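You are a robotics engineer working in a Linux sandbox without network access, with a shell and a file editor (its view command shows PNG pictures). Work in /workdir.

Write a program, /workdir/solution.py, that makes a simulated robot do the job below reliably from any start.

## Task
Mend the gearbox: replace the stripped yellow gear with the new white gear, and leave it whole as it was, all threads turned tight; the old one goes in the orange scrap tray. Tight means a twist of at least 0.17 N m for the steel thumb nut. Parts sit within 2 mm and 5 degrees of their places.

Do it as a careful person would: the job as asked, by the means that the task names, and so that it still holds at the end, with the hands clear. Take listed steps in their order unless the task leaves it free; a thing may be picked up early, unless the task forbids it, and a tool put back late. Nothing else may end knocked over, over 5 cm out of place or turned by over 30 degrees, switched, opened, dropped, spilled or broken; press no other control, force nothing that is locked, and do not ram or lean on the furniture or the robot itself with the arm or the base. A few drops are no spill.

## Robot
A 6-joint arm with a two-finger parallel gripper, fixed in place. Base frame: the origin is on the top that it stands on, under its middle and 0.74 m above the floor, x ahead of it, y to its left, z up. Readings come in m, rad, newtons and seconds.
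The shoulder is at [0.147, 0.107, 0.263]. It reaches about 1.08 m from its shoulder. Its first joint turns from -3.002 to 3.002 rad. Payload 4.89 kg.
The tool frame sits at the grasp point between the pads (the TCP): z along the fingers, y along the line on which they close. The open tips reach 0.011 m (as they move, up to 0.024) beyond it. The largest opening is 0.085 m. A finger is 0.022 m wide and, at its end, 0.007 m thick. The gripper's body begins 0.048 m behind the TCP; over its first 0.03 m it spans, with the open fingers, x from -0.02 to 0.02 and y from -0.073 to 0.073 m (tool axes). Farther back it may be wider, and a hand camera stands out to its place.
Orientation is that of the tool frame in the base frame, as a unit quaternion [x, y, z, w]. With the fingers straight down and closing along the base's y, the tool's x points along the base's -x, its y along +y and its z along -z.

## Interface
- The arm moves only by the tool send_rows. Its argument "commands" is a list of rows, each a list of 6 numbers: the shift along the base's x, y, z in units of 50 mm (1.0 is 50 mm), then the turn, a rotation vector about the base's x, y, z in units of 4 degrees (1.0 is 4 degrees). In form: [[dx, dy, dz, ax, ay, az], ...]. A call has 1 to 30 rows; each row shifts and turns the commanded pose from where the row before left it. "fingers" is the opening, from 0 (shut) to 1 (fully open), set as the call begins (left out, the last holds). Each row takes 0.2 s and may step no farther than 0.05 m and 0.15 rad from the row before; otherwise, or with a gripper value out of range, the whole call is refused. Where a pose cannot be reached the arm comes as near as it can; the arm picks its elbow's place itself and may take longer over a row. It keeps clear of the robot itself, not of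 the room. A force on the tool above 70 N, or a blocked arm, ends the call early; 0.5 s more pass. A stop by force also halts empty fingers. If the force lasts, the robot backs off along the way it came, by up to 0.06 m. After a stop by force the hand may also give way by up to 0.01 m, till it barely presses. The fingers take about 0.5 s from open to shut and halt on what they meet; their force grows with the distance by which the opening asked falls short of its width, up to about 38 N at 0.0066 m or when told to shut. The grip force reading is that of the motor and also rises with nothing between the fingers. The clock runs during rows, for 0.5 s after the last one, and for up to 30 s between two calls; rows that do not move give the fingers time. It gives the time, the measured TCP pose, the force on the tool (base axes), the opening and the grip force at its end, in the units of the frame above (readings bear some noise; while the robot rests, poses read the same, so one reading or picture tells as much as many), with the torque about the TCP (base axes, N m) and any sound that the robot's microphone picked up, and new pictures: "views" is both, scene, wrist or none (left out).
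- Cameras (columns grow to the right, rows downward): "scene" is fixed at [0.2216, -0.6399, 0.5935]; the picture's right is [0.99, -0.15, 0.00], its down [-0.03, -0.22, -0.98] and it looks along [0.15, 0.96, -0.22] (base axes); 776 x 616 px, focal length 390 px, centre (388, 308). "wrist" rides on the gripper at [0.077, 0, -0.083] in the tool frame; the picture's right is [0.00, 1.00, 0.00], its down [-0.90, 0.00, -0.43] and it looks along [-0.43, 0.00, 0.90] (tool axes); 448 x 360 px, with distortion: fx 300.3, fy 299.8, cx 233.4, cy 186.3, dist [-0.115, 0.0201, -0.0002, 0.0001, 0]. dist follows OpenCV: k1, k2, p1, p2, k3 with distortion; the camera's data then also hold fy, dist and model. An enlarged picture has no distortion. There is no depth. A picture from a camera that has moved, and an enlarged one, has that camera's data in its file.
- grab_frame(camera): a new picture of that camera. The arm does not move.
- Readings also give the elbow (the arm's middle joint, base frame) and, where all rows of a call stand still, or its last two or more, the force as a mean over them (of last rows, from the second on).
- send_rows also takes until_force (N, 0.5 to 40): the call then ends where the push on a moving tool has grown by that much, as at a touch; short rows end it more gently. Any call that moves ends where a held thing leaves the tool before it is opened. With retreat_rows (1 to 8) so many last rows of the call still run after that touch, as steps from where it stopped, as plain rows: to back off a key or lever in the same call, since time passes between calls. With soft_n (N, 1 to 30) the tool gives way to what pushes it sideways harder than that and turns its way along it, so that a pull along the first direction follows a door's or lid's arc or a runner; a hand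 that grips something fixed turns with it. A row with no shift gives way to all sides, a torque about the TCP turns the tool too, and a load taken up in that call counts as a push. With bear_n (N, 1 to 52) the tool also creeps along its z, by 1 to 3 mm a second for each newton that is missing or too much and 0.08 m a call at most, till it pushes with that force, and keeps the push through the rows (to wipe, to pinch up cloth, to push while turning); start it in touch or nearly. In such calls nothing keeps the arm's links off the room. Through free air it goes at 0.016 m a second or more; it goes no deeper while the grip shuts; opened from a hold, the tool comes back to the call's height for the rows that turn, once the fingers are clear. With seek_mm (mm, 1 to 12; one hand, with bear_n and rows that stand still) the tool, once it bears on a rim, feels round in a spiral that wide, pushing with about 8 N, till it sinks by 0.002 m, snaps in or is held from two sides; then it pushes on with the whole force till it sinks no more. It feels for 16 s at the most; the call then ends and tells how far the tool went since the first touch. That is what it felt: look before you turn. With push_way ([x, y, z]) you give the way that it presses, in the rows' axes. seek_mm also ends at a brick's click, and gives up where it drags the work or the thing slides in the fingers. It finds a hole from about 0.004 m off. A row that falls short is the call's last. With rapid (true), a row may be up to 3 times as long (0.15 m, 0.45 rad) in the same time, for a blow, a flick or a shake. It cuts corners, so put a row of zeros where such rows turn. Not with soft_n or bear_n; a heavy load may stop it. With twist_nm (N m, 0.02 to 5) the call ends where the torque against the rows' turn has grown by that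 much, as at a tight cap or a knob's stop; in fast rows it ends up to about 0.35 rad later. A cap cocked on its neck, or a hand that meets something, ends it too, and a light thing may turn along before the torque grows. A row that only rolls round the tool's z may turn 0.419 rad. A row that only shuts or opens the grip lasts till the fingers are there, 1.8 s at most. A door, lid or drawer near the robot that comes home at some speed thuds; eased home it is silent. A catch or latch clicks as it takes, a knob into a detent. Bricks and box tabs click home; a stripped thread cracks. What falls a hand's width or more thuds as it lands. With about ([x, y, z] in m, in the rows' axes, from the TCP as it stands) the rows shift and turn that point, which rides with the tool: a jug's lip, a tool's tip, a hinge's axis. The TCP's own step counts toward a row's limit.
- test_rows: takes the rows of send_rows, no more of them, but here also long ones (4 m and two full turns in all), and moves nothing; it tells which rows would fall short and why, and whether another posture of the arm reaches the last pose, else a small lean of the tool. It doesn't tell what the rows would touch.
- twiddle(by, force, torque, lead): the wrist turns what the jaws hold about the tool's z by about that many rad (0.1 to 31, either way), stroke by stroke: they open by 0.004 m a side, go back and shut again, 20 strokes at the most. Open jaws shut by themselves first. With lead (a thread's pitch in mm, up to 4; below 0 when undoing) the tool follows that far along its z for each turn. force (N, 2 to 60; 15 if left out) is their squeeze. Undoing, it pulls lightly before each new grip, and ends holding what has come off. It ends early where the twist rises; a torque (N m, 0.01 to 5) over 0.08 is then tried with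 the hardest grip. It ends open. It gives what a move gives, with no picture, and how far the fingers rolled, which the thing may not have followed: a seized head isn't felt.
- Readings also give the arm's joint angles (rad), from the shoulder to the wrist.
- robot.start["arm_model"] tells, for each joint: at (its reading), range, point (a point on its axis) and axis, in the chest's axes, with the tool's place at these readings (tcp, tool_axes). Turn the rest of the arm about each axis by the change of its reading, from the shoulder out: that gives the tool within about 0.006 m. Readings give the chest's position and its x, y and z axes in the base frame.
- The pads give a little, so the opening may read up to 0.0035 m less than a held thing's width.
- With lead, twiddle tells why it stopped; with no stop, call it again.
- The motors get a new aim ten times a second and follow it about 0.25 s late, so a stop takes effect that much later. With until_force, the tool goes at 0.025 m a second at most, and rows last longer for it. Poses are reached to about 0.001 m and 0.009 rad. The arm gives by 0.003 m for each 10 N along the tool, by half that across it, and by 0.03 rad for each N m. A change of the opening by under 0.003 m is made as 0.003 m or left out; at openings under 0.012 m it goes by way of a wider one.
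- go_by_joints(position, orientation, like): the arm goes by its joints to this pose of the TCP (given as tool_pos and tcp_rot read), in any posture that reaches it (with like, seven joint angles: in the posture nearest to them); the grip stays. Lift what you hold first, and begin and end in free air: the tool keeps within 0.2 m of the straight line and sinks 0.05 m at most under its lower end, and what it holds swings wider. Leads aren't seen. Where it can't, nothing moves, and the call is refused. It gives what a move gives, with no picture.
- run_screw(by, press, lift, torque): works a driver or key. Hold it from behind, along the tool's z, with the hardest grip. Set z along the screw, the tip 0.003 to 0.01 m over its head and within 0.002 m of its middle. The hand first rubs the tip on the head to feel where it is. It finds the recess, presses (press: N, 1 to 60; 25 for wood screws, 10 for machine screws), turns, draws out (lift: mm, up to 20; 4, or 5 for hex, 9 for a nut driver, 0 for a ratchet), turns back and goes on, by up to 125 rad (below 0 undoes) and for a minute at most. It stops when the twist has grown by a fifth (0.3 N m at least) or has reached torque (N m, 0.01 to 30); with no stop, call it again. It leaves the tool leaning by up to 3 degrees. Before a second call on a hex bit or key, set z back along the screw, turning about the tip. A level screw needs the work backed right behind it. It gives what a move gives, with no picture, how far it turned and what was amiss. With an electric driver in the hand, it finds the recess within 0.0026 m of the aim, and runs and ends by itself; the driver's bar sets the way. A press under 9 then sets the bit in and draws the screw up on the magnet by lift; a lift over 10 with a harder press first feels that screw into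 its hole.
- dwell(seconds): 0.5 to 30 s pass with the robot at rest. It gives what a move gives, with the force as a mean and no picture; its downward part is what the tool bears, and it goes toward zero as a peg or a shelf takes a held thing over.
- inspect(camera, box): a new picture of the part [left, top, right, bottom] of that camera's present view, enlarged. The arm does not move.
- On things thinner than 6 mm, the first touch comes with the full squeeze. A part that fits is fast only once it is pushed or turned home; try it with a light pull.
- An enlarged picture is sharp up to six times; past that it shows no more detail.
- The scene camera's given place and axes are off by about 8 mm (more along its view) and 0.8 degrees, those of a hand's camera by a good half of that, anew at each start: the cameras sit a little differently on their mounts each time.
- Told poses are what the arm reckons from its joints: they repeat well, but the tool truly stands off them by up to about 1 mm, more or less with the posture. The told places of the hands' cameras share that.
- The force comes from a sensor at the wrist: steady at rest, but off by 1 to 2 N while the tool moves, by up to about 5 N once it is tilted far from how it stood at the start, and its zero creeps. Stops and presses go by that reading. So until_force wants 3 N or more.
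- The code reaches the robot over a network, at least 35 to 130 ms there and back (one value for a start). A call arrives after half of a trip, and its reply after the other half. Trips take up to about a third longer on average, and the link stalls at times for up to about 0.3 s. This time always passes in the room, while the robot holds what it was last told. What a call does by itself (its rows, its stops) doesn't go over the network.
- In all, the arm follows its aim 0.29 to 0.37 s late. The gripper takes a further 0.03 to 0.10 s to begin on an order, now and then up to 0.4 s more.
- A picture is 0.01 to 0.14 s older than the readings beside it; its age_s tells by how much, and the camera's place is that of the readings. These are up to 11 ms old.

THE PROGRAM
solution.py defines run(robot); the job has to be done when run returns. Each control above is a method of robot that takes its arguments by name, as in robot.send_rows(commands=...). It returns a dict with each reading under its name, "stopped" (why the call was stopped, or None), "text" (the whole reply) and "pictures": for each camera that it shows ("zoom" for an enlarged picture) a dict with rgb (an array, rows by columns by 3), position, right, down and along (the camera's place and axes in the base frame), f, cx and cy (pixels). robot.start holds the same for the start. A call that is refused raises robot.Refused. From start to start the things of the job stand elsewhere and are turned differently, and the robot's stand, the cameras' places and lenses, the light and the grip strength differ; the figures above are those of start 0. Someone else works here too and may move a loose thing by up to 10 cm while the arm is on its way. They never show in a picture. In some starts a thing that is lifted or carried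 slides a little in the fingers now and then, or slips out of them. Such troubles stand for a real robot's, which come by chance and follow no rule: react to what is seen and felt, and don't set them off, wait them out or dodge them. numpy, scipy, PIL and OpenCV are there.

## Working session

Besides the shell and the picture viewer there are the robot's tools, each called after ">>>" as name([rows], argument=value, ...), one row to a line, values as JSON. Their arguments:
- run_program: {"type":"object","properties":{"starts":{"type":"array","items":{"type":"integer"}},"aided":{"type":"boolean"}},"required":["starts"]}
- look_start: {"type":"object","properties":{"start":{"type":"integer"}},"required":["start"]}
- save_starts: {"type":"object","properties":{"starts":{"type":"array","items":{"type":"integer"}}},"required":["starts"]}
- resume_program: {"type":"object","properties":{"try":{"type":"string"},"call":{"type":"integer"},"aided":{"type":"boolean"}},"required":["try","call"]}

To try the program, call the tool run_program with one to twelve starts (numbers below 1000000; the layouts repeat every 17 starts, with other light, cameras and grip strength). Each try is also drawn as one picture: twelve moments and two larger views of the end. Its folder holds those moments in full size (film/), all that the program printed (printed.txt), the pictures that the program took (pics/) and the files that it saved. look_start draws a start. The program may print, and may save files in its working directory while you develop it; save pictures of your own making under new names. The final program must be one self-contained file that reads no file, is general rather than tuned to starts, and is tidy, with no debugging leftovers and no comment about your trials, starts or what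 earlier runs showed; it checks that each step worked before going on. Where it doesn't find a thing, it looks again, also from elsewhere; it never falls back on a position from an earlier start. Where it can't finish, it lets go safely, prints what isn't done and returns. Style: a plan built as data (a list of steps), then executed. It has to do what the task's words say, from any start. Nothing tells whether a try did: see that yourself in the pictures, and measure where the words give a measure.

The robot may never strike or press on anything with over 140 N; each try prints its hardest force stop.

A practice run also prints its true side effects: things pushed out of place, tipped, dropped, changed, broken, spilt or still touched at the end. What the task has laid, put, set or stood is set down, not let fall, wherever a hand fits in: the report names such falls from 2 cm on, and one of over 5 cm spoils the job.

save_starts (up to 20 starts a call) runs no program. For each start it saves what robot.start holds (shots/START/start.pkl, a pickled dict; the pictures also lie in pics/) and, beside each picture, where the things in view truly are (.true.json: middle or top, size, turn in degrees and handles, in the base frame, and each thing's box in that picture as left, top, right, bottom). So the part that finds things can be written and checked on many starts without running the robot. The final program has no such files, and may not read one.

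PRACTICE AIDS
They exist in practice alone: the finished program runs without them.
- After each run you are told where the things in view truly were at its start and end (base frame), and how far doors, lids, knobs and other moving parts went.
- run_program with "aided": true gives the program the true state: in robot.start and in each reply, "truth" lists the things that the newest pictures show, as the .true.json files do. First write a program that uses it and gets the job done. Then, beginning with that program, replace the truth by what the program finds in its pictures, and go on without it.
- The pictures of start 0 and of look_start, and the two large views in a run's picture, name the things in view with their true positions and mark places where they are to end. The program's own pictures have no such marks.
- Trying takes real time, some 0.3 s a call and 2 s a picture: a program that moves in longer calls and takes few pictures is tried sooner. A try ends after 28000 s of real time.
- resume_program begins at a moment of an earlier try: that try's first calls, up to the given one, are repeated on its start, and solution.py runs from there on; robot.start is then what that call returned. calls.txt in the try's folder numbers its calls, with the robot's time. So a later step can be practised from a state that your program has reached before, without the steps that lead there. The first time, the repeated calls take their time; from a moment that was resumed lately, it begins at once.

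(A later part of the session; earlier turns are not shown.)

>>> run_program(starts=[0,3,6,8,9,12], aided=true)

```text
start 0: the program ran to its end; ended at 979 s after 409 calls; force stops 0; side effects: none; picture: runs/009_start0/film.png
truly, at the start (base frame, m): new white gear middle [0.695, 0.044, 0.017], turned 160.0 degrees; black gear middle [0.564, 0.095, 0.059], turned 0.0 degrees; aluminium gear middle [0.534, 0.095, 0.068], turned 0.0 degrees; steel output gear middle [0.564, 0.095, 0.082], turned 0.0 degrees; blue gear cover middle [0.545, 0.095, 0.082], turned 0.0 degrees; red output disc middle [0.564, 0.095, 0.092], turned 0.0 degrees; steel thumb nut middle [0.485, 0.095, 0.093], turned 0.0 degrees; steel thumb nut middle [0.605, 0.095, 0.093], turned 0.0 degrees; stripped yellow gear middle [0.534, 0.095, 0.05], turned 0.0 degrees; gear scrap top [0.305, 0.165, 0.012], turned 0.0 degrees; gearbox housing middle [0.545, 0.095, 0.053], turned 0.0 degrees; green work board middle [0.545, 0.075, 0.009], turned 0.0 degrees
truly, at the end (base frame, m): new white gear middle [0.531, 0.095, 0.05], turned 160.0 degrees; black gear middle [0.562, 0.095, 0.059], turned 0.0 degrees; aluminium gear middle [0.531, 0.095, 0.068], turned -1.0 degrees; steel output gear middle [0.562, 0.095, 0.082], turned 0.0 degrees; blue gear cover middle [0.543, 0.095, 0.082], turned 0.0 degrees; red output disc middle [0.562, 0.095, 0.092], turned -3.0 degrees; steel thumb nut middle [0.483, 0.095, 0.093], turned -90.0 degrees; steel thumb nut middle [0.603, 0.095, 0.093], turned -92.0 degrees; stripped yellow gear middle [0.306, 0.164, 0.021], turned 0.0 degrees; gear scrap top [0.305, 0.165, 0.012], turned 0.0 degrees; gearbox housing middle [0.543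, 0.095, 0.053], turned 0.0 degrees; green work board middle [0.545, 0.075, 0.009], turned 0.0 degrees; gearbox leaflet middle [0.536, 0.359, 0.133], turned 0.0 degrees; orange scrap tray middle [0.305, 0.165, 0.021], turned 0.0 degrees
size': [0.024, 0.024, 0.014], 'yaw': 11.0, 'tilt': 0, 'foot_top_z': [0.087, 0.101]}
tw t=941.4 p [602.6  94.5 113.3] r [ 1.28 -0.35 31.94] F [-0.12, 0.83, 0.39] M [-0.12, 0.0, 0.0] w 0.0356 ff 0.1 stop the twist at the wrist rose to the torque asked for []
['fingers rolled: 8.168', 'strokes: 5', 'stopped: the twist at the wrist rose to the torque asked for']
{'name': 'steel thumb nut', 'centre': [0.603, 0.095, 0.093], 'size': [0.024, 0.024, 0.014], 'yaw': -92.0, 'tilt': 0, 'foot_top_z': [0.086, 0.1]}
{'name': 'steel thumb nut', 'centre': [0.603, 0.095, 0.093], 'size': [0.024, 0.024, 0.014], 'yaw': -92.0, 'tilt': 0, 'foot_top_z': [0.086, 0.1]}
lying {'name': 'red output disc', 'centre': [0.565, 0.004, 0.013], 'size': [0.034, 0.034, 0.009], 'yaw': 0.0, 'tilt': 0, 'foot_top_z': [0.008, 0.017]}
grip disc t=951.4 p [564.4   3.9  32.6] r [ 0.   -0.11  0.23] F [0.13, 0.98, 0.57] M [-0.15, -0.02, 0.01] w 0.034 ff 37.5 stop  []
off [ 0.0002 -0.0005 -0.    ] [0.543 0.095 0.   ]
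TRIAL disc 0 0 3
 hover t=957.8 p [561.9  94.6 123.7] r [ 0.   -0.11  2.98] F [0.3, 1.5, 0.2] M [-0.22, 0.03, 0.01] w 0.034 ff 38.1 stop  []
 in t=961.3 p [561.7  94.9 113. ] r [ 0.   -0.11  2.98] F [-0.25, 1.03, 0.19] M [-0.1, 0.01, 0.01] w 0.034 ff 37.5 stop  []
 home 111.5 t=962.6 p [561.5  94.9 111.4] r [ 0.   -0.11  2.98] F [-0.2, 1.3, 0.7] M [-0.18, -0.01, 0.01] w 0.034 ff 38.2 stop stopped in row 3: the force on the tool changed by as much as was asked; the commanded pose now lies on the row's line, as far along as the tool got []
TRIAL disc 0 0 6
 hover t=966.6 p [562.5  94.7 123.7] r [ 0.   -0.11  6.19] F [-0.4, 1.2, 0.1] M [-0.19, -0.07, 0.01] w 0.034 ff 37.6 stop  []
 in t=969.5 p [561.9  95.1 117.1] r [ 0.11 -0.11  6.19] F [-0.5, 1.3, 0.7] M [-0.14, 0.03, 0.0] w 0.034 ff 37.9 stop stopped in row 11: the force on the tool changed by as much as was asked; the commanded pose now lies on the row's line, as far along as the tool got []
TRIAL disc 0 0 0
 hover t=973.3 p [562.7  94.9 123.8] r [ 0.   -0.11  0.  ] F [-1.0, 1.9, 0.4] M [-0.28, -0.17, 0.02] w 0.034 ff 37.4 stop  []
 in t=976.2 p [562.2  95.  117.3] r [ 0.   -0.11  0.  ] F [-0.7, 1.5, 0.4] M [-0.2, -0.02, 0.01] w 0.034 ff 38.0 stop stopped in row 12: the force on the tool changed by as much as was asked; the commanded pose now lies on the row's line, as far along as the tool got []
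{'name': 'red output disc', 'centre': [0.562, 0.095, 0.092], 'size': [0.034, 0.034, 0.009], 'yaw': -3.0, 'tilt': 0, 'foot_top_z': [0.087, 0.096]}

start 3: the program crashed; ended at 13 s after 8 calls; force stops 3, the hardest at 103 N; side effects: gearbox leaflet is still touched; picture: runs/009_start3/film.png
truly, at the start (base frame, m): new white gear middle [0.84, 0.1, 0.017], turned 24.0 degrees; black gear middle [0.564, 0.095, 0.059], turned 0.0 degrees; aluminium gear middle [0.534, 0.095, 0.068], turned 0.0 degrees; steel output gear middle [0.564, 0.095, 0.082], turned 0.0 degrees; blue gear cover middle [0.545, 0.095, 0.082], turned 0.0 degrees; red output disc middle [0.564, 0.095, 0.092], turned 0.0 degrees; steel thumb nut middle [0.485, 0.095, 0.093], turned 0.0 degrees; steel thumb nut middle [0.605, 0.095, 0.093], turned 0.0 degrees; stripped yellow gear middle [0.534, 0.095, 0.05], turned 0.0 degrees; gear scrap top [0.305, 0.165, 0.012], turned 0.0 degrees; gearbox leaflet middle [0.509, 0.408, 0.133], turned 3.0 degrees; orange scrap tray middle [0.305, 0.165, 0.021], turned 0.0 degrees; teal t-shirt middle [0.071, 0.305, 0.039], its own corners (two of the hem, then the upper outer ends) [[0.152, 0.3, 0.006], [0.076, 0.282, 0.005], [0.055, 0.403, 0.005], [0.132, 0.232, 0.007]], the middle of its top edge [-0.021, 0.358, 0.006], 17% lying open; white basket middle [0.08, 0.315, 0.04], turned 90.0 degrees
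truly, at the end (base frame, m): new white gear middle [0.842, 0.094, 0.017], turned 24.0 degrees; black gear middle [0.566, 0.089, 0.059], turned 0.0 degrees; aluminium gear middle [0.536, 0.089, 0.068], turned 0.0 degrees; steel output gear middle [0.566, 0.089, 0.081], turned 0.0 degrees; blue gear cover middle [0.547, 0.089, 0.082], turned 0.0 degrees; red output disc middle [0.566, 0.089, 0.091], turned 0.0 degrees; steel thumb nut middle [0.487, 0.089, 0.093], turned 0.0 degrees; steel thumb nut middle [0.607, 0.089, 0.093], turned 0.0 degrees; stripped yellow gear middle [0.536, 0.089, 0.05], turned 0.0 degrees; gear scrap top [0.307, 0.16, 0.012], turned 0.0 degrees; gearbox leaflet middle [0.567, 0.32, 0.136], turned 0.0 degrees; orange scrap tray middle [0.307, 0.16, 0.021], turned 0.0 degrees; gearbox housing middle [0.547, 0.089, 0.052], turned 0.0 degrees; green work board middle [0.547, 0.068, 0.009], turned 0.0 degrees; white basket middle [0.08, 0.315, 0.04], turned 90.0 degrees; teal t-shirt middle [0.071, 0.305, 0.039], its own corners (two of the hem, then the upper outer ends) [[0.152, 0.3, 0.006], [0.076, 0.282, 0.005], [0.055, 0.403, 0.005], [0.132, 0.232, 0.007]], the middle of its top edge [-0.021, 0.358, 0.006], 17% lying open
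grip disc t=8.4 p [451.  330.2 231.5] r [ 3.67 -2.18 -0.34] F [0.93, 5.1, 4.53] M [0.64, 0.19, -0.42] w 0.0467 ff 29.8 stop  []
LOST t=9.8 p [451.2 331.1 231.3] r [ 2.86 -1.83 -0.34] F [-1.1, 4.1, 1.5] M [0.49, -0.08, -0.24] w 0.0467 ff 28.8 stop stopped in row 2: the held thing left the tool; the commanded pose is now the measured one []
clock: 9.8
tool_pos: [0.4512, 0.3311, 0.2313]
tcp_rot: [0.003, 1.0, 0.025, 0.016]
force: [-1.1, 4.1, 1.5]
moment: [0.49, -0.08, -0.24]
gripper_width: 0.0467
finger_force: 28.8
joint angles: [0.422, 0.127, 0.0, 2.03, 2.208, 1.538, 0.429]
elbow: [0.1062, 0.028, 0.6849]
joints allow a turn about the tool's z of: [2.618, -3.491]
chest position: [-0.0001, 0.0, 0.2631]
chest axes: [[1.0, 0.0, 0.0], [0.0, 1.0, 0.0], [0.0, 0.0, 1.0]]
stops so far: 3, the hardest at 103 N
stopped in row 2: the held thing left the tool; the commanded pose is now the measured one
LANDED disc {'name': 'red output disc', 'centre': [0.566, 0.089, 0.091], 'size': [0.034, 0.034, 0.009], 'yaw': 0.0, 'tilt': 0, 'foot_top_z': [0.087, 0.096]}
Traceback (most recent call last):
  File "solution.py", line 123, in run
    setdown(n, c + [*PARK[n], 0]); break
    ~~~~~~~^^^^^^^^^^^^^^^^^^^^^^
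  File "solution.py", line 90, in setdown
    carry(a.cp * [1,1,0] + [0,0,max(a.cp[2], .13)], step=.02); shot(n + '_hand', [143,170,323,314])
    ~~~~~^^^^^^^^^^^^^^^^^^^^^^^^^^^^^^^^^^^^^^^^^^^^^^^^^^^^
  File "solution.py", line 78, in carry
    a.move(p, down(0), **k); chk()
                             ~~~^^
  File "solution.py", line 76, in chk
    a.log('LOST'); print(a.last['text']); raise Lost()
                                          ^^^^^^^^^^^^
<run_path>.Lost

During handling of the above exception, another exception occurred:

Traceback (most recent call last):
  File "solution.py", line 125, in run
    q = landed(n, p); pick(n, q, .008)
  File "solution.py", line 99, in landed
    if t['tilt'] > 3 or t['foot_top_z'][0] > .012: raise RuntimeError('not flat')
                                                   ^^^^^^^^^^^^^^^^^^^^^^^^^^^^^^
RuntimeError: not flat

start 6: the program ran to its end; ended at 964 s after 406 calls; force stops 0; side effects: none; picture: runs/009_start6/film.png
truly, at the start (base frame, m): new white gear middle [0.785, 0.067, 0.017], turned -35.0 degrees; black gear middle [0.564, 0.095, 0.059], turned 0.0 degrees; aluminium gear middle [0.534, 0.095, 0.068], turned 0.0 degrees; steel output gear middle [0.564, 0.095, 0.082], turned 0.0 degrees; blue gear cover middle [0.545, 0.095, 0.082], turned 0.0 degrees; red output disc middle [0.564, 0.095, 0.092], turned 0.0 degrees; steel thumb nut middle [0.485, 0.095, 0.093], turned 0.0 degrees; steel thumb nut middle [0.605, 0.095, 0.093], turned 0.0 degrees; stripped yellow gear middle [0.534, 0.095, 0.05], turned 0.0 degrees; gear scrap top [0.305, 0.165, 0.012], turned 0.0 degrees; gearbox housing middle [0.545, 0.095, 0.053], turned 0.0 degrees; green work board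 middle [0.545, 0.075, 0.009], turned 0.0 degrees; gearbox leaflet middle [0.465, 0.411, 0.133], turned -9.0 degrees; orange scrap tray middle [0.305, 0.165, 0.021], turned 0.0 degrees
truly, at the end (base frame, m): new white gear middle [0.532, 0.097, 0.05], turned -34.0 degrees; black gear middle [0.562, 0.096, 0.059], turned 0.0 degrees; aluminium gear middle [0.532, 0.096, 0.068], turned -1.0 degrees; steel output gear middle [0.562, 0.096, 0.081], turned -1.0 degrees; blue gear cover middle [0.543, 0.096, 0.082], turned -1.0 degrees; red output disc middle [0.562, 0.096, 0.091], turned 0.0 degrees; steel thumb nut middle [0.483, 0.097, 0.093], turned -99.0 degrees; steel thumb nut middle [0.603, 0.095, 0.093], turned -91.0 degrees; stripped yellow gear middle [0.304, 0.165, 0.021], turned 0.0 degrees; gear scrap top [0.305, 0.165, 0.012], turned 0.0 degrees; gearbox housing middle [0.543, 0.096, 0.053], turned -1.0 degrees; green work board middle [0.545, 0.075, 0.009], turned 0.0 degrees; orange scrap tray middle [0.305, 0.165, 0.021], turned 0.0 degrees; gearbox leaflet middle [0.465, 0.411, 0.133], turned -9.0 degrees
d: 8.151', 'strokes: 6', 'stopped: the twist at the wrist rose to the torque asked for']
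{'name': 'steel thumb nut', 'centre': [0.603, 0.095, 0.093], 'size': [0.024, 0.024, 0.014], 'yaw': -91.0, 'tilt': 0, 'foot_top_z': [0.086, 0.1]}
{'name': 'steel thumb nut', 'centre': [0.603, 0.095, 0.093], 'size': [0.024, 0.024, 0.014], 'yaw': -91.0, 'tilt': 0, 'foot_top_z': [0.086, 0.1]}
lying {'name': 'red output disc', 'centre': [0.564, 0.005, 0.013], 'size': [0.034, 0.034, 0.009], 'yaw': 0.0, 'tilt': 0, 'foot_top_z': [0.008, 0.017]}
grip disc t=932.0 p [563.3   5.4  32.3] r [-0.11 -0.11  0.11] F [-0.81, 0.71, 0.21] M [-0.17, -0.07, -0.01] w 0.034 ff 39.7 stop  []
off [ 0.0016 -0.0003 -0.    ] [0.543 0.096 0.   ]
TRIAL disc 0 0 3
 hover t=938.4 p [560.6  96.  124.2] r [-0.11 -0.11  2.64] F [-0.2, 1.3, -0.4] M [-0.22, 0.02, 0.01] w 0.034 ff 40.4 stop  []
 in t=941.9 p [560.4  95.7 113.1] r [-0.11  0.    2.64] F [-0.93, 0.76, 0.03] M [-0.18, -0.07, 0.0] w 0.034 ff 39.8 stop  []
 home 111.5 t=943.4 p [560.3  96.  110.9] r [-0.11  0.    2.64] F [-0.7, 0.7, 0.8] M [-0.11, -0.06, -0.01] w 0.034 ff 39.5 stop stopped in row 3: the force on the tool changed by as much as was asked; the commanded pose now lies on the row's line, as far along as the tool got []
TRIAL disc 0 0 6
 hover t=947.4 p [560.4  95.9 123.3] r [-0.11 -0.11  5.96] F [-1.3, 0.7, -0.1] M [-0.12, -0.14, 0.03] w 0.034 ff 39.6 stop  []
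 in t=950.9 p [560.6  95.9 112. ] r [-0.11  0.    5.96] F [-1.01, 0.67, 0.05] M [-0.12, -0.14, 0.01] w 0.034 ff 39.4 stop  []
 home 111.5 t=952.3 p [560.6  96.1 110.7] r [-0.11  0.    5.96] F [-0.6, 0.5, 1.2] M [-0.12, -0.02, 0.0] w 0.034 ff 40.0 stop stopped in row 3: the force on the tool changed by as much as was asked; the commanded pose now lies on the row's line, as far along as the tool got []
TRIAL disc 0 0 0
 hover t=956.3 p [559.8  95.7 123.6] r [-0.11 -0.11  0.46] F [-0.2, 0.4, 0.3] M [-0.07, 0.01, -0.01] w 0.034 ff 39.9 stop  []
 in t=959.8 p [560.2  96.1 112.7] r [-0.11 -0.11  0.46] F [-0.2, 0.32, 0.04] M [-0.09, -0.02, 0.01] w 0.034 ff 39.7 stop  []
 home 111.5 t=961.2 p [560.3  95.9 110.7] r [-0.11  0.    0.46] F [-1.0, 0.7, 0.8] M [-0.14, -0.1, 0.01] w 0.034 ff 39.7 stop stopped in row 3: the force on the tool changed by as much as was asked; the commanded pose now lies on the row's line, as far along as the tool got []
{'name': 'red output disc', 'centre': [0.562, 0.096, 0.091], 'size': [0.034, 0.034, 0.009], 'yaw': 0.0, 'tilt': 0, 'foot_top_z': [0.087, 0.096]}

start 8: the program crashed; ended at 262 s after 116 calls; force stops 0; side effects: none; picture: runs/009_start8/film.png
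truly, at the start (base frame, m): new white gear middle [0.787, 0.129, 0.017], turned -128.0 degrees; black gear middle [0.564, 0.095, 0.059], turned 0.0 degrees; aluminium gear middle [0.534, 0.095, 0.068], turned 0.0 degrees; steel output gear middle [0.564, 0.095, 0.082], turned 0.0 degrees; blue gear cover middle [0.545, 0.095, 0.082], turned 0.0 degrees; red output disc middle [0.564, 0.095, 0.092], turned 0.0 degrees; steel thumb nut middle [0.485, 0.095, 0.093], turned 0.0 degrees; steel thumb nut middle [0.605, 0.095, 0.093], turned 0.0 degrees; stripped yellow gear middle [0.534, 0.095, 0.05], turned 0.0 degrees; gear scrap top [0.305, 0.165, 0.012], turned 0.0 degrees; gearbox leaflet middle [0.534, 0.393, 0.133], turned 9.0 degrees; orange scrap tray middle [0.305, 0.165, 0.021], turned 0.0 degrees; teal t-shirt middle [0.071, 0.305, 0.039], its own corners (two of the hem, then the upper outer ends) [[0.152, 0.3, 0.006], [0.076, 0.282, 0.005], [0.055, 0.403, 0.005], [0.132, 0.232, 0.007]], the middle of its top edge [-0.021, 0.358, 0.006], 17% lying open; white basket middle [0.08, 0.315, 0.04], turned 90.0 degrees
truly, at the end (base frame, m): new white gear middle [0.787, 0.129, 0.017], turned -128.0 degrees; black gear middle [0.563, 0.096, 0.059], turned -1.0 degrees; aluminium gear middle [0.486, -0.054, 0.017], turned 0.0 degrees; steel output gear middle [0.556, -0.055, 0.022], turned 1.0 degrees; blue gear cover middle [0.376, 0.02, 0.012], turned 0.0 degrees; red output disc middle [0.565, 0.006, 0.013], turned 0.0 degrees; steel thumb nut middle [0.5, 0.011, 0.015], turned -72.0 degrees; steel thumb nut middle [0.615, -0.039, 0.015], turned -72.0 degrees; stripped yellow gear middle [0.533, 0.096, 0.05], turned 0.0 degrees; gear scrap top [0.305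, 0.165, 0.012], turned 0.0 degrees; gearbox housing middle [0.544, 0.096, 0.053], turned 0.0 degrees; green work board middle [0.545, 0.075, 0.009], turned 0.0 degrees; orange scrap tray middle [0.305, 0.165, 0.021], turned 0.0 degrees; gearbox leaflet middle [0.54, 0.392, 0.133], turned 9.0 degrees
 -0.11  0.23] F [0.2, 0.3, 1.2] M [-0.06, 0.01, -0.01] w 0.0432 ff 41.5 stop stopped in row 9: the force on the tool changed by as much as was asked; the commanded pose now lies on the row's line, as far along as the tool got []
grip black t=258.2 p [562.6  95.2  72.5] r [ 0.11 -0.11  0.11] F [0.18, -0.18, 0.9] M [-0.03, 0.04, -0.01] w 0.0452 ff 41.4 stop  []
LOST t=259.6 p [562.7  95.7 129.7] r [0.23 0.11 0.11] F [0.4, 0.3, 0.5] M [-0.05, 0.06, -0.04] w 0.0 ff 32.6 stop stopped in row 4: the held thing left the tool; the commanded pose is now the measured one []
clock: 259.6
tool_pos: [0.5627, 0.0957, 0.1297]
tcp_rot: [-0.001, 1.0, 0.002, -0.001]
force: [0.4, 0.3, 0.5]
moment: [-0.05, 0.06, -0.04]
gripper_width: 0.0
finger_force: 32.6
joint angles: [-0.079, 0.323, 0.0, 2.096, 2.416, 1.567, -0.08]
elbow: [0.195, -0.004, 0.6661]
joints allow a turn about the tool's z of: [3.142, -2.967]
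chest position: [0.0, 0.0002, 0.2628]
chest axes: [[1.0, 0.0, 0.0], [0.0, 1.0, 0.0], [0.0, 0.0, 1.0]]
stopped in row 4: the held thing left the tool; the commanded pose is now the measured one
LANDED black {'name': 'black gear', 'centre': [0.563, 0.096, 0.059], 'size': [0.045, 0.045, 0.018], 'yaw': -1.0, 'tilt': 0, 'foot_top_z': [0.05, 0.068]}
Traceback (most recent call last):
  File "solution.py", line 123, in run
    setdown(n, c + [*PARK[n], 0]); break
    ~~~~~~~^^^^^^^^^^^^^^^^^^^^^^
  File "solution.py", line 90, in setdown
    carry(a.cp * [1,1,0] + [0,0,max(a.cp[2], .13)], step=.02); shot(n + '_hand', [143,170,323,314])
    ~~~~~^^^^^^^^^^^^^^^^^^^^^^^^^^^^^^^^^^^^^^^^^^^^^^^^^^^^
  File "solution.py", line 78, in carry
    a.move(p, down(0), **k); chk()
                             ~~~^^
  File "solution.py", line 76, in chk
    a.log('LOST'); print(a.last['text']); raise Lost()
                                          ^^^^^^^^^^^^
<run_path>.Lost

During handling of the above exception, another exception occurred:

Traceback (most recent call last):
  File "solution.py", line 125, in run
    q = landed(n, p); pick(n, q, .008)
  File "solution.py", line 99, in landed
    if t['tilt'] > 3 or t['foot_top_z'][0] > .012: raise RuntimeError('not flat')
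                                                   ^^^^^^^^^^^^^^^^^^^^^^^^^^^^^^
RuntimeError: not flat

start 9: the program ran to its end; ended at 989 s after 407 calls; force stops 0; side effects: none; picture: runs/009_start9/film.png
truly, at the start (base frame, m): new white gear middle [0.754, 0.106, 0.017], turned -72.0 degrees; black gear middle [0.564, 0.095, 0.059], turned 0.0 degrees; aluminium gear middle [0.534, 0.095, 0.068], turned 0.0 degrees; steel output gear middle [0.564, 0.095, 0.082], turned 0.0 degrees; blue gear cover middle [0.545, 0.095, 0.082], turned 0.0 degrees; red output disc middle [0.564, 0.095, 0.092], turned 0.0 degrees; steel thumb nut middle [0.485, 0.095, 0.093], turned 0.0 degrees; steel thumb nut middle [0.605, 0.095, 0.093], turned 0.0 degrees; stripped yellow gear middle [0.534, 0.095, 0.05], turned 0.0 degrees; gear scrap top [0.305, 0.165, 0.012], turned 0.0 degrees; gearbox housing middle [0.545, 0.095, 0.053], turned 0.0 degrees; green work board middle [0.545, 0.075, 0.009], turned 0.0 degrees
truly, at the end (base frame, m): new white gear middle [0.53, 0.094, 0.05], turned -72.0 degrees; black gear middle [0.56, 0.094, 0.059], turned 0.0 degrees; aluminium gear middle [0.53, 0.094, 0.068], turned 0.0 degrees; steel output gear middle [0.56, 0.094, 0.081], turned -4.0 degrees; blue gear cover middle [0.541, 0.094, 0.082], turned 1.0 degrees; red output disc middle [0.56, 0.094, 0.091], turned 0.0 degrees; steel thumb nut middle [0.481, 0.094, 0.093], turned -93.0 degrees; steel thumb nut middle [0.601, 0.094, 0.093], turned 105.0 degrees; stripped yellow gear middle [0.305, 0.164, 0.021], turned 0.0 degrees; gear scrap top [0.305, 0.165, 0.012], turned 0.0 degrees; gearbox housing middle [0.541, 0.094, 0.053], turned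 0.0 degrees; green work board middle [0.545, 0.075, 0.009], turned 0.0 degrees; gearbox leaflet middle [0.539, 0.39, 0.133], turned -9.0 degrees; orange scrap tray middle [0.305, 0.165, 0.021], turned 0.0 degrees
o the torque asked for []
['fingers rolled: 10.838', 'strokes: 6', 'stopped: the twist at the wrist rose to the torque asked for']
{'name': 'steel thumb nut', 'centre': [0.601, 0.094, 0.093], 'size': [0.024, 0.024, 0.014], 'yaw': 105.0, 'tilt': 0, 'foot_top_z': [0.086, 0.1]}
{'name': 'steel thumb nut', 'centre': [0.601, 0.094, 0.093], 'size': [0.024, 0.024, 0.014], 'yaw': 105.0, 'tilt': 0, 'foot_top_z': [0.086, 0.1]}
lying {'name': 'red output disc', 'centre': [0.565, 0.005, 0.013], 'size': [0.034, 0.034, 0.009], 'yaw': 0.0, 'tilt': 0, 'foot_top_z': [0.008, 0.017]}
grip disc t=956.1 p [564.8   5.1  32.8] r [ 0.23  0.11 -0.23] F [0.24, -0.19, 0.26] M [0.03, 0.0, 0.01] w 0.034 ff 41.7 stop  []
off [ 0.0005 -0.0002 -0.    ] [0.541 0.094 0.   ]
TRIAL disc 0 0 3
 hover t=962.9 p [560.3  93.7 123.6] r [0.23 0.11 2.86] F [0.5, 0.0, 0.7] M [0.01, 0.09, 0.01] w 0.034 ff 41.7 stop  []
 in t=966.5 p [559.7  93.7 112.7] r [0.23 0.11 2.86] F [0.33, -0.55, 0.7] M [0.12, 0.1, 0.01] w 0.034 ff 41.9 stop  []
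 home 111.5 t=967.9 p [559.7  93.7 111.5] r [0.23 0.11 2.86] F [0.1, -0.5, 1.0] M [0.1, 0.06, 0.01] w 0.034 ff 41.4 stop stopped in row 3: the force on the tool changed by as much as was asked; the commanded pose now lies on the row's line, as far along as the tool got []
TRIAL disc 0 0 6
 hover t=972.1 p [560.1  95.  123.3] r [-0.34 -0.34  6.07] F [0.5, -0.2, 0.6] M [0.04, 0.1, 0.01] w 0.034 ff 42.3 stop  []
 in t=975.6 p [560.1  94.1 113.3] r [-0.46 -0.11  6.07] F [-2.71, -0.95, 1.44] M [0.11, 0.1, 0.01] w 0.034 ff 41.8 stop  []
 home 111.5 t=976.9 p [559.8  94.4 111.6] r [-0.34 -0.34  6.07] F [-0.6, 0.0, 0.8] M [0.03, -0.05, 0.01] w 0.034 ff 41.5 stop stopped in row 3: the force on the tool changed by as much as was asked; the commanded pose now lies on the row's line, as far along as the tool got []
TRIAL disc 0 0 0
 hover t=981.0 p [560.3  94.1 124. ] r [0.23 0.11 0.11] F [0.6, -0.6, 0.7] M [0.11, 0.1, 0.02] w 0.034 ff 42.1 stop  []
 in t=984.6 p [560.1  94.2 113.3] r [0.23 0.34 0.11] F [-2.86, -0.28, 0.92] M [0.07, 0.12, 0.01] w 0.034 ff 41.5 stop  []
 home 111.5 t=985.9 p [560.   94.1 111.8] r [0.23 0.23 0.11] F [-0.4, -0.1, 0.7] M [0.04, 0.03, 0.02] w 0.034 ff 41.8 stop stopped in row 3: the force on the tool changed by as much as was asked; the commanded pose now lies on the row's line, as far along as the tool got []
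{'name': 'red output disc', 'centre': [0.56, 0.094, 0.091], 'size': [0.034, 0.034, 0.009], 'yaw': 0.0, 'tilt': 1, 'foot_top_z': [0.087, 0.096]}

start 12: the program ran to its end; ended at 919 s after 401 calls; force stops 0; side effects: none; picture: runs/009_start12/film.png
truly, at the start (base frame, m): new white gear middle [0.796, 0.06, 0.017], turned -26.0 degrees; black gear middle [0.564, 0.095, 0.059], turned 0.0 degrees; aluminium gear middle [0.534, 0.095, 0.068], turned 0.0 degrees; steel output gear middle [0.564, 0.095, 0.082], turned 0.0 degrees; blue gear cover middle [0.545, 0.095, 0.082], turned 0.0 degrees; red output disc middle [0.564, 0.095, 0.092], turned 0.0 degrees; steel thumb nut middle [0.485, 0.095, 0.093], turned 0.0 degrees; steel thumb nut middle [0.605, 0.095, 0.093], turned 0.0 degrees; stripped yellow gear middle [0.534, 0.095, 0.05], turned 0.0 degrees; gear scrap top [0.305, 0.165, 0.012], turned 0.0 degrees; gearbox housing middle [0.545, 0.095, 0.053], turned 0.0 degrees; green work board middle [0.545, 0.075, 0.009], turned 0.0 degrees; gearbox leaflet middle [0.452, 0.415, 0.133], turned -2.0 degrees; orange scrap tray middle [0.305, 0.165, 0.021], turned 0.0 degrees
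truly, at the end (base frame, m): new white gear middle [0.532, 0.093, 0.05], turned -26.0 degrees; black gear middle [0.562, 0.093, 0.059], turned 1.0 degrees; aluminium gear middle [0.532, 0.094, 0.068], turned 0.0 degrees; steel output gear middle [0.562, 0.094, 0.082], turned -1.0 degrees; blue gear cover middle [0.543, 0.094, 0.082], turned 0.0 degrees; red output disc middle [0.562, 0.094, 0.092], turned -3.0 degrees; steel thumb nut middle [0.483, 0.093, 0.093], turned -92.0 degrees; steel thumb nut middle [0.603, 0.093, 0.093], turned -100.0 degrees; stripped yellow gear middle [0.306, 0.164, 0.021], turned 1.0 degrees; gear scrap top [0.305, 0.165, 0.012], turned 0.0 degrees; gearbox housing middle [0.543, 0.093, 0.053], turned 0.0 degrees; green work board middle [0.545, 0.075, 0.009], turned 0.0 degrees; orange scrap tray middle [0.305, 0.165, 0.021], turned 0.0 degrees; gearbox leaflet middle [0.452, 0.415, 0.133], turned -2.0 degrees
.04 -28.38] F [-0.47, -0.97, -0.17] M [0.09, -0.08, 0.02] w 0.0348 ff 0.1 stop the twist at the wrist rose to the torque asked for []
['fingers rolled: 7.732', 'strokes: 5', 'stopped: the twist at the wrist rose to the torque asked for']
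{'name': 'steel thumb nut', 'centre': [0.603, 0.094, 0.093], 'size': [0.024, 0.024, 0.014], 'yaw': -100.0, 'tilt': 0, 'foot_top_z': [0.086, 0.1]}
{'name': 'steel thumb nut', 'centre': [0.603, 0.094, 0.093], 'size': [0.024, 0.024, 0.014], 'yaw': -100.0, 'tilt': 0, 'foot_top_z': [0.086, 0.1]}
lying {'name': 'red output disc', 'centre': [0.504, 0.007, 0.013], 'size': [0.034, 0.034, 0.009], 'yaw': -1.0, 'tilt': 1, 'foot_top_z': [0.008, 0.018]}
grip disc t=888.3 p [504.2   7.2  33.1] r [ 0.11  0.11 -0.11] F [0.61, 0.17, -0.16] M [0.01, 0.07, 0.01] w 0.034 ff 37.7 stop  []
off [ 0.001 -0.001 -0.   ] [0.543 0.093 0.   ]
TRIAL disc 0 0 3
 hover t=895.5 p [561.6  93.8 124.2] r [-0.34 -0.11  3.21] F [-0.3, 0.5, -0.4] M [-0.05, -0.04, 0.02] w 0.034 ff 38.4 stop  []
 in t=899.0 p [562.   93.7 113.1] r [-0.34 -0.11  3.21] F [-0.49, -0.62, 0.64] M [0.18, -0.01, 0.01] w 0.034 ff 38.1 stop  []
 home 111.5 t=900.5 p [561.9  93.8 111.9] r [-0.34 -0.11  3.21] F [-1.0, -0.6, 1.1] M [0.13, -0.11, 0.01] w 0.034 ff 38.3 stop stopped in row 3: the force on the tool changed by as much as was asked; the commanded pose now lies on the row's line, as far along as the tool got []
TRIAL disc 0 0 6
 hover t=904.6 p [562.7  92.9 123.5] r [0.23 0.23 5.84] F [0.0, -0.3, 0.7] M [0.07, -0.01, 0.03] w 0.034 ff 37.7 stop  []
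 in t=908.1 p [562.1  93.3 113.2] r [0.34 0.34 5.84] F [-1.2, 2.12, 1.27] M [0.08, 0.22, 0.02] w 0.034 ff 37.8 stop  []
 home 111.5 t=909.4 p [562.1  93.3 111.9] r [0.23 0.23 5.84] F [0.0, 0.2, 0.8] M [0.05, 0.08, 0.02] w 0.034 ff 37.8 stop stopped in row 3: the force on the tool changed by as much as was asked; the commanded pose now lies on the row's line, as far along as the tool got []
TRIAL disc 0 0 0
 hover t=913.5 p [562.4  92.5 123.7] r [-0.23  0.   -0.11] F [-0.6, 0.4, 0.0] M [-0.04, -0.09, 0.02] w 0.034 ff 37.7 stop  []
 in t=916.2 p [562.1  92.9 118. ] r [-0.11  0.11 -0.11] F [-1.2, 0.6, 1.7] M [0.03, -0.14, 0.03] w 0.034 ff 37.9 stop stopped in row 10: the force on the tool changed by as much as was asked; the commanded pose now lies on the row's line, as far along as the tool got []
{'name': 'red output disc', 'centre': [0.562, 0.094, 0.092], 'size': [0.034, 0.034, 0.009], 'yaw': -3.0, 'tilt': 0, 'foot_top_z': [0.087, 0.096]}
```

```bash
ls -l --time-style=full-iso /workdir/runs | tail -6
```

```text
drwxr-xr-x 4 agent agent 4096 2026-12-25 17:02:55.927321395 +0000 009_start0
drwxr-xr-x 4 agent agent 4096 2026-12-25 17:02:11.467323391 +0000 009_start12
drwxr-xr-x 4 agent agent 4096 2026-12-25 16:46:02.591366903 +0000 009_start3
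drwxr-xr-x 4 agent agent 4096 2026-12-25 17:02:49.159321699 +0000 009_start6
drwxr-xr-x 4 agent agent 4096 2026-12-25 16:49:54.315356496 +0000 009_start8
drwxr-xr-x 4 agent agent 4096 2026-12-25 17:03:14.107320578 +0000 009_start9
```

```bash
cd /workdir/runs; sed -e 's/stop stopped in row.*/STOP/' -e 's/ ff [0-9.]* stop  \[\]//' -e "s/'size.*'yaw'/yaw/" 009_start0/printed.txt | sed -n '3,14p' | cut -c1-130; echo;  for s in 0 6 9 12; do echo == $s; awk '/^TRIAL/{if(t)print t; t=$2" "$3" "$4" "$5":"} /^ (in|home)/{s=($0~/stopped in/)?"STOP":""; match($0,/p \[[^]]*\]/); p=substr($0,RSTART+2,RLENGTH-2); match($0,/F \[[^]]*\]/); f=substr($0,RSTART+2,RLENGTH-2); if($1=="in") t=t" in"p f s; else t=t" home "$2 p}' 009_start$s/printed.txt | sed 's/  */ /g' | head -$([ $s = 0 ] && echo 40 || echo 13); done; grep -h "^touch" 009_start*/printed.txt | awk '{match($0,/p \[[^]]*\]/); p=substr($0,RSTART+3,RLENGTH-4); split(p,a," "); printf "%s %.1f; ", $2, a[3]-$4}'
```

```text
nut t=27.2 p [484.9  95.2 112.8] r [  -0.33    0.16 -162.86] F [0.8, -0.1, -0.2] M [0.02, 0.11, 0.0] w 0.036
 turn t=31.4 p [484.7  95.4 113.7] r [  0.16  -0.   157.74] F [0.0, 0.2, -0.7] M [0.02, 0.05, -0.03] w 0.0236
 turn t=39.5 p [484.6  95.3 115.1] r [  0.48  -0.   157.74] F [-0.1, 0.1, 0.1] M [-0.08, 0.04, -0.03] w 0.0236
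 turn t=47.6 p [484.7  95.2 116.5] r [  0.48   0.16 157.74] F [0.1, 0.6, -0.9] M [-0.12, 0.05, -0.04] w 0.0236
 turn t=56.7 p [484.8  95.3 117.5] r [  0.32   0.16 157.74] F [1.5, 1.0, -4.7] M [-0.16, 0.03, 0.01] w 0.0232
 turn t=66.5 p [485.   95.3 118.7] r [  0.32   0.16 157.99] F [1.0, 0.9, -1.9] M [-0.11, 0.08, 0.01] w 0.0236
 turn t=76.4 p [484.8  95.5 120.1] r [  0.32   0.16 157.63] F [0.3, 0.0, -0.7] M [0.0, 0.03, 0.02] w 0.0236
tw t=91.9 p [484.3  95.5 127.1] r [ -0.     0.15 147.01] F [0.5, 0.7, -0.6] M [-0.09, 0.08, -0.02] w 0.0236 ff 37.8 stop it has co
['fingers rolled: -5.411', 'strokes: 2', 'stopped: it has come off its thread and is still held']
touch nut0 expected 34.4 t=103.4 p [500.    9.9  38.2] r [0.   0.11 0.34] F [0.6, 0.9, 0.7] M [-0.12, 0.08, 0.01] w 0.0236 ff 38.0
nut t=116.2 p [603.6  94.9 111.8] r [  -0.5     0.17 -163.45] F [-0.5, 0.1, -0.3] M [-0.03, -0.07, 0.0] w 0.036
 turn t=120.2 p [603.6  95.6 113. ] r [  0.32  -0.16 157.51] F [1.0, 4.9, -0.6] M [-0.28, -0.01, -0.04] w 0.0236

== 0
white 0 0 0: in[532.9 94.8 100.1][1.03, 4.46, 1.0] home 63.2[532.8 95. 63.4]
white 0 0 2: in[533. 95. 99.2][1.14, 1.1, 0.58] home 63.2[533.1 95.1 63.4]
white 0 0 4: in[533. 94.8 98.5][1.38, 0.96, -0.11] home 63.2[533.1 95. 63.5]
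white 0 0 6: in[533.3 94.8 98.9][0.57, 1.41, 0.0] home 63.2[532.9 94.9 63.4]
white 0 0.001 0: in[533.1 95.3 98.7][0.32, 0.9, 0.01] home 63.2[532.8 95.2 63.3]
white 0 -0.001 0: in[533. 94.7 99.1][0.78, 4.43, 0.8] home 63.2[532.8 94.7 63.2]
white 0 0.002 0: in[533.4 95.3 104.6][-0.6, -0.1, 0.8]STOP
white 0 -0.002 0: in[533. 94.7 99.7][0.49, 1.82, 0.51] home 63.2[532.9 94.8 63.4]
white 0.001 0 0: in[533.5 94.9 98.7][-2.7, 1.56, 0.57] home 63.2[533.2 94.9 79.5]
white -0.001 0 0: in[533.4 95. 99.3][1.06, 0.75, -0.26] home 63.2[532.8 94.9 63.4]
white 0.002 0 0: in[534.4 94.7 106. ][-0.7, 1.0, 0.3]STOP
white -0.002 0 0: in[532.6 95.2 99.4][3.66, 0.36, 1.13] home 63.2[532.6 95.2 63.3]
white 0 0 0: in[532.5 95.3 99.3][3.76, 0.18, 1.52] home 63.2[532.2 95.3 63.1]
black 0 0 3: in[562.8 94.6 102. ][0.45, 0.75, -0.01] home 72.5[562.9 94.9 72.5]
black 0 0 6: in[562.8 95. 101.2][1.06, 0.68, 0.19] home 72.5[563. 95. 72.5]
black 0 0 0: in[563.1 95.1 100.6][-0.22, 1.42, 0.23] home 72.5[563.1 95. 72.5]
alu 0 0 0: in[533.8 94.6 105.1][1.2, 0.4, 0.2]STOP
steel 0 0 3: in[563.2 94.9 102.9][-0.35, 1.09, -0.84] home 91.4[563. 94.7 91.1]
steel 0 0 6: in[563.3 95. 102.4][-0.25, 1.41, -0.3] home 91.4[563.3 95.2 91.2]
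steel 0 0 0: in[563. 95. 102.4][0.48, 0.78, -0.7] home 91.4[563. 95.1 91.2]
cover 0 0 0: in[544.2 95.2 114.1][0.74, 0.95, -1.17] home 101.9[544.4 95.2 102.1]
nut0 0 0 0: in[484.1 94.8 117.9][-0.11, 1.12, 3.28] home 112.4[484.1 94.8 117.9]
nut1 0 0 0: in[601.8 94.7 117.8][0.7, -2.6, -2.1]STOP
disc 0 0 3: in[561.7 94.9 113. ][-0.25, 1.03, 0.19] home 111.5[561.5 94.9 111.4]
disc 0 0 6: in[561.9 95.1 117.1][-0.5, 1.3, 0.7]STOP
== 6
white 0 0 0: in[534.6 95.5 99.9][-2.41, -2.88, 1.16] home 63.2[534.6 95.5 62.8]
white 0 0 2: in[534.4 95.4 99.6][-0.33, 0.02, -0.34] home 63.2[534.6 95.5 63. ]
white 0 0 4: in[533.9 95.3 100.1][0.3, 0.22, 0.08] home 63.2[533.9 95.4 63.2]
white 0 0 6: in[534.1 94.9 98.6][0.52, 2.61, 0.46] home 63.2[534.1 95. 63.1]
white 0 0.001 0: in[534.1 95.5 100.6][2.03, -1.13, 1.51] home 63.2[533.9 95.4 63. ]
white 0 -0.001 0: in[533.8 94.9 100.4][0.83, 3.95, 2.14] home 63.2[533.8 95. 63. ]
white 0 0.002 0: in[534.1 95.5 100.4][0.47, -3.77, 1.21] home 63.2[534.1 95.4 62.7]
white 0 -0.002 0: in[533.7 94.9 103.5][0.9, 3.3, -1.0]STOP
white 0.001 0 0: in[534.5 95. 104.3][-1.8, 1.1, 1.0]STOP
white -0.001 0 0: in[534. 94.5 103.8][-0.3, 1.4, -0.5]STOP
white 0.002 0 0: in[534.5 95.2 104.2][-1.6, 0.7, 0.2]STOP
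white -0.002 0 0: in[534. 94.8 104.1][1.4, 2.9, -0.1]STOP
white 0 0 0: in[533.6 94.9 103.7][3.6, 2.3, -0.6]STOP
== 9
white 0 0 0: in[533.2 95.1 99.9][0.11, 0.03, 0.11] home 63.2[533.4 95. 63.6]
white 0 0 2: in[533. 94.9 100.1][3.24, -0.99, 1.13] home 63.2[533.1 94.6 63.8]
white 0 0 4: in[532.8 95.4 99.6][2.12, -3.26, 1.12] home 63.2[532.7 95.4 63.8]
white 0 0 6: in[533. 95.1 99.4][-0.51, -0.92, -0.35] home 63.2[532.8 95.1 63.8]
white 0 0.001 0: in[533.3 95.3 104.4][0.1, -1.6, -0.5]STOP
white 0 -0.001 0: in[533.1 94.7 99.5][-0.14, -0.86, 0.14] home 63.2[533.1 95.2 63.6]
white 0 0.002 0: in[532.7 95.7 105.5][0.1, -2.2, 0.7]STOP
white 0 -0.002 0: in[532.8 94.6 99.8][-0.2, 2.7, 0.67] home 63.2[532.8 94.6 63.9]
white 0.001 0 0: in[533.2 94.8 104.4][-1.4, -0.5, -0.3]STOP
white -0.001 0 0: in[533.2 94.9 99.8][0.44, 0.42, 0.51] home 63.2[533. 94.8 63.7]
white 0.002 0 0: in[533.8 94.9 105.5][-0.6, -0.7, 1.4]STOP
white -0.002 0 0: in[532.6 95. 100.1][3.59, -1.49, 0.87] home 63.2[532.6 94.9 63.6]
white 0 0 0: in[532.6 95. 99.4][-0.39, 0.04, 0.37] home 63.2[532.5 95.2 63.6]
== 12
white 0 0 0: in[534. 95.1 99.5][0.32, 0.03, -0.38] home 63.2[534.2 95. 63.6]
white 0 0 2: in[533.5 95.1 104.6][0.9, 0.0, 0.8]STOP
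white 0 0 4: in[533. 95.1 106.3][1.6, -0.2, -0.3]STOP
white 0 0 6: in[532.2 95.4 107.5][1.0, -0.2, -0.2]STOP
white 0 0.001 0: in[533.9 95.3 100.2][3.98, -0.82, 1.96] home 63.2[533.8 95.4 63.6]
white 0 -0.001 0: in[533. 94.6 105.9][1.9, 1.1, 0.8]STOP
white 0 0.002 0: in[533.5 95.4 103.3][3.9, -2.3, -1.2]STOP
white 0 -0.002 0: in[531.2 94.5 107.6][0.0, 0.3, -0.1]STOP
white 0.001 0 0: in[533.9 95.1 99.1][-0.19, 0.01, 0.73] home 63.2[534.1 95. 63.3]
white -0.001 0 0: in[533.5 95. 104.5][2.9, 2.0, -1.4]STOP
white 0.002 0 0: in[533.7 95.1 100.2][1.27, 1.43, 0.61] home 63.2[534.1 95.1 63.7]
white -0.002 0 0: in[530.5 93.9 107.6][-0.2, -1.0, 0.8]STOP
white 0 0 0: in[533.8 95.4 99.4][1.57, -2.3, 1.31] home 63.2[533.7 95.4 63.6]
disc 0.6; nut0 3.8; nut1 3.2; cover 1.9; steel 0.4; alu 0.4; black 0.3; yellow 0.7; disc 0.3; nut0 3.1; nut1 2.8; cover -0.5; steel 0.9; alu 0.4; black 0.1; yellow 0.5; disc 0.5; nut0 2.8; nut1 3.1; cover -0.2; steel 0.0; alu 0.4; black 0.3; yellow 0.4; disc 0.4; nut0 3.2; nut1 3.0; cover -0.2; steel -0.4; alu 0.5; disc 0.4; nut0 3.2; nut1 3.1; cover 0.1; steel 0.7; alu 0.4; black 0.2; yellow 0.1; 
```

```bash
cd /workdir/runs; for s in 0 9; do grep -E "^tw|fingers rolled|^.'name': 'steel thumb" 009_start$s/printed.txt | sed -e "s/'size.*'yaw'/yaw/" -e "s/.*'fingers rolled/  rolled/" -e "s/{'name': 'steel thumb nut',/  /" -e 's/M \[.*\] w/w/' | cut -c1-120; done | head -44; ls -l --time-style=full-iso 009_start9/*.pkl | awk '{print $7,$9}' | sed -n '1p;4p;6p;8p;20p;26p'
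```

```text
tw t=91.9 p [484.3  95.5 127.1] r [ -0.     0.15 147.01] F [0.5, 0.7, -0.6] w 0.0236 ff 37.8 stop it has come off its th
  rolled: -5.411', 'strokes: 2', 'stopped: it has come off its thread and is still held']
tw t=179.2 p [603.7  95.3 126. ] r [  0.15   0.15 146.28] F [0.4, 0.9, -0.7] w 0.0236 ff 38.0 stop it has come off its t
  rolled: -5.411', 'strokes: 2', 'stopped: it has come off its thread and is still held']
tw t=666.2 p [484.6  94.8 116. ] r [  -1.04   -0.3  -140.01] F [-0.3, 1.21, 0.17] w 0.0352 ff 0.0 stop  []
  rolled: 14.992', 'strokes: 6']
   'centre': [0.483, 0.095, 0.097], yaw: 148.0, 'tilt': 0, 'foot_top_z': [0.09, 0.104]}
tw t=724.8 p [483.5  94.8 112.9] r [  -1.57    0.26 -100.13] F [0.05, 0.43, -0.07] w 0.0352 ff 0.1 stop  []
  rolled: 14.992', 'strokes: 6']
   'centre': [0.483, 0.095, 0.094], yaw: 7.0, 'tilt': 0, 'foot_top_z': [0.087, 0.101]}
tw t=768.3 p [483.1  95.4 110.5] r [ -0.69   0.81 -24.82] F [0.38, 1.09, 0.48] w 0.0352 ff 0.0 stop the twist at the wri
  rolled: 7.732', 'strokes: 5', 'stopped: the twist at the wrist rose to the torque asked for']
   'centre': [0.482, 0.095, 0.093], yaw: -90.0, 'tilt': 0, 'foot_top_z': [0.086, 0.1]}
   'centre': [0.482, 0.095, 0.093], yaw: -90.0, 'tilt': 0, 'foot_top_z': [0.086, 0.1]}
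tw t=838.4 p [602.7  95.3 116. ] r [  -0.15    0.3  -139.29] F [0.45, 0.88, -0.24] w 0.0352 ff 0.0 stop  []
  rolled: 14.992', 'strokes: 6']
   'centre': [0.602, 0.095, 0.097], yaw: 150.0, 'tilt': 0, 'foot_top_z': [0.09, 0.104]}
tw t=896.7 p [602.2  94.6 114.7] r [  1.04   0.78 -99.01] F [-0.73, 1.14, -0.12] w 0.0352 ff 0.0 stop  []
  rolled: 14.992', 'strokes: 6']
   'centre': [0.602, 0.095, 0.094], yaw: 11.0, 'tilt': 0, 'foot_top_z': [0.087, 0.101]}
tw t=941.4 p [602.6  94.5 113.3] r [ 1.28 -0.35 31.94] F [-0.12, 0.83, 0.39] w 0.0356 ff 0.1 stop the twist at the wrist
  rolled: 8.168', 'strokes: 5', 'stopped: the twist at the wrist rose to the torque asked for']
   'centre': [0.603, 0.095, 0.093], yaw: -92.0, 'tilt': 0, 'foot_top_z': [0.086, 0.1]}
   'centre': [0.603, 0.095, 0.093], yaw: -92.0, 'tilt': 0, 'foot_top_z': [0.086, 0.1]}
tw t=89.1 p [485.1  94.7 126.3] r [ -0.     0.15 146.54] F [-0.4, -0.4, 0.2] w 0.0236 ff 42.5 stop it has come off its t
  rolled: -5.411', 'strokes: 2', 'stopped: it has come off its thread and is still held']
tw t=175.9 p [604.3  95.2 126.9] r [  0.15   0.15 146.39] F [-0.2, 0.4, -0.4] w 0.0236 ff 41.4 stop it has come off its 
  rolled: -5.411', 'strokes: 2', 'stopped: it has come off its thread and is still held']
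tw t=656.2 p [483.6  93.4 114.9] r [  -1.04   -0.45 -140.01] F [0.27, -0.73, -0.15] w 0.0348 ff 0.1 stop  []
  rolled: 14.992', 'strokes: 6']
   'centre': [0.484, 0.093, 0.097], yaw: 146.0, 'tilt': 0, 'foot_top_z': [0.09, 0.104]}
tw t=715.3 p [484.   93.4 111.1] r [ -1.56   0.39 -99.49] F [0.43, -0.61, 0.33] w 0.0348 ff 0.1 stop  []
  rolled: 14.992', 'strokes: 6']
   'centre': [0.484, 0.094, 0.094], yaw: 6.0, 'tilt': 0, 'foot_top_z': [0.087, 0.101]}
tw t=760.7 p [482.2  93.3 110.7] r [ -0.81   1.04 -26.24] F [0.1, 0.3, -0.45] w 0.0352 ff 0.0 stop the twist at the wris
  rolled: 7.697', 'strokes: 5', 'stopped: the twist at the wrist rose to the torque asked for']
   'centre': [0.481, 0.094, 0.093], yaw: -93.0, 'tilt': 0, 'foot_top_z': [0.086, 0.1]}
   'centre': [0.481, 0.094, 0.093], yaw: -93.0, 'tilt': 0, 'foot_top_z': [0.086, 0.1]}
tw t=832.1 p [600.7  94.5 118.3] r [   0.     -0.15 -140.12] F [0.18, -1.01, 0.47] w 0.0352 ff 0.0 stop  []
  rolled: 14.992', 'strokes: 6']
   'centre': [0.601, 0.094, 0.097], yaw: 149.0, 'tilt': 0, 'foot_top_z': [0.09, 0.104]}
tw t=890.8 p [600.4  94.2 115.6] r [  0.39  -0.78 -99.4 ] F [0.05, -0.47, 0.03] w 0.0352 ff 0.0 stop  []
  rolled: 14.992', 'strokes: 6']
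   'centre': [0.601, 0.094, 0.095], yaw: 11.0, 'tilt': 0, 'foot_top_z': [0.088, 0.102]}
16:45:23.560838028 009_start9/001_disc_hand.pkl
16:47:00.306979631 009_start9/004_nut0_hand.pkl
16:48:31.539360213 009_start9/006_nut1_hand.pkl
16:48:47.487359497 009_start9/008_cover_hand.pkl
16:50:00.163356233 009_start9/020_white_over.pkl
16:52:36.287966418 009_start9/026_black_overz.pkl
```

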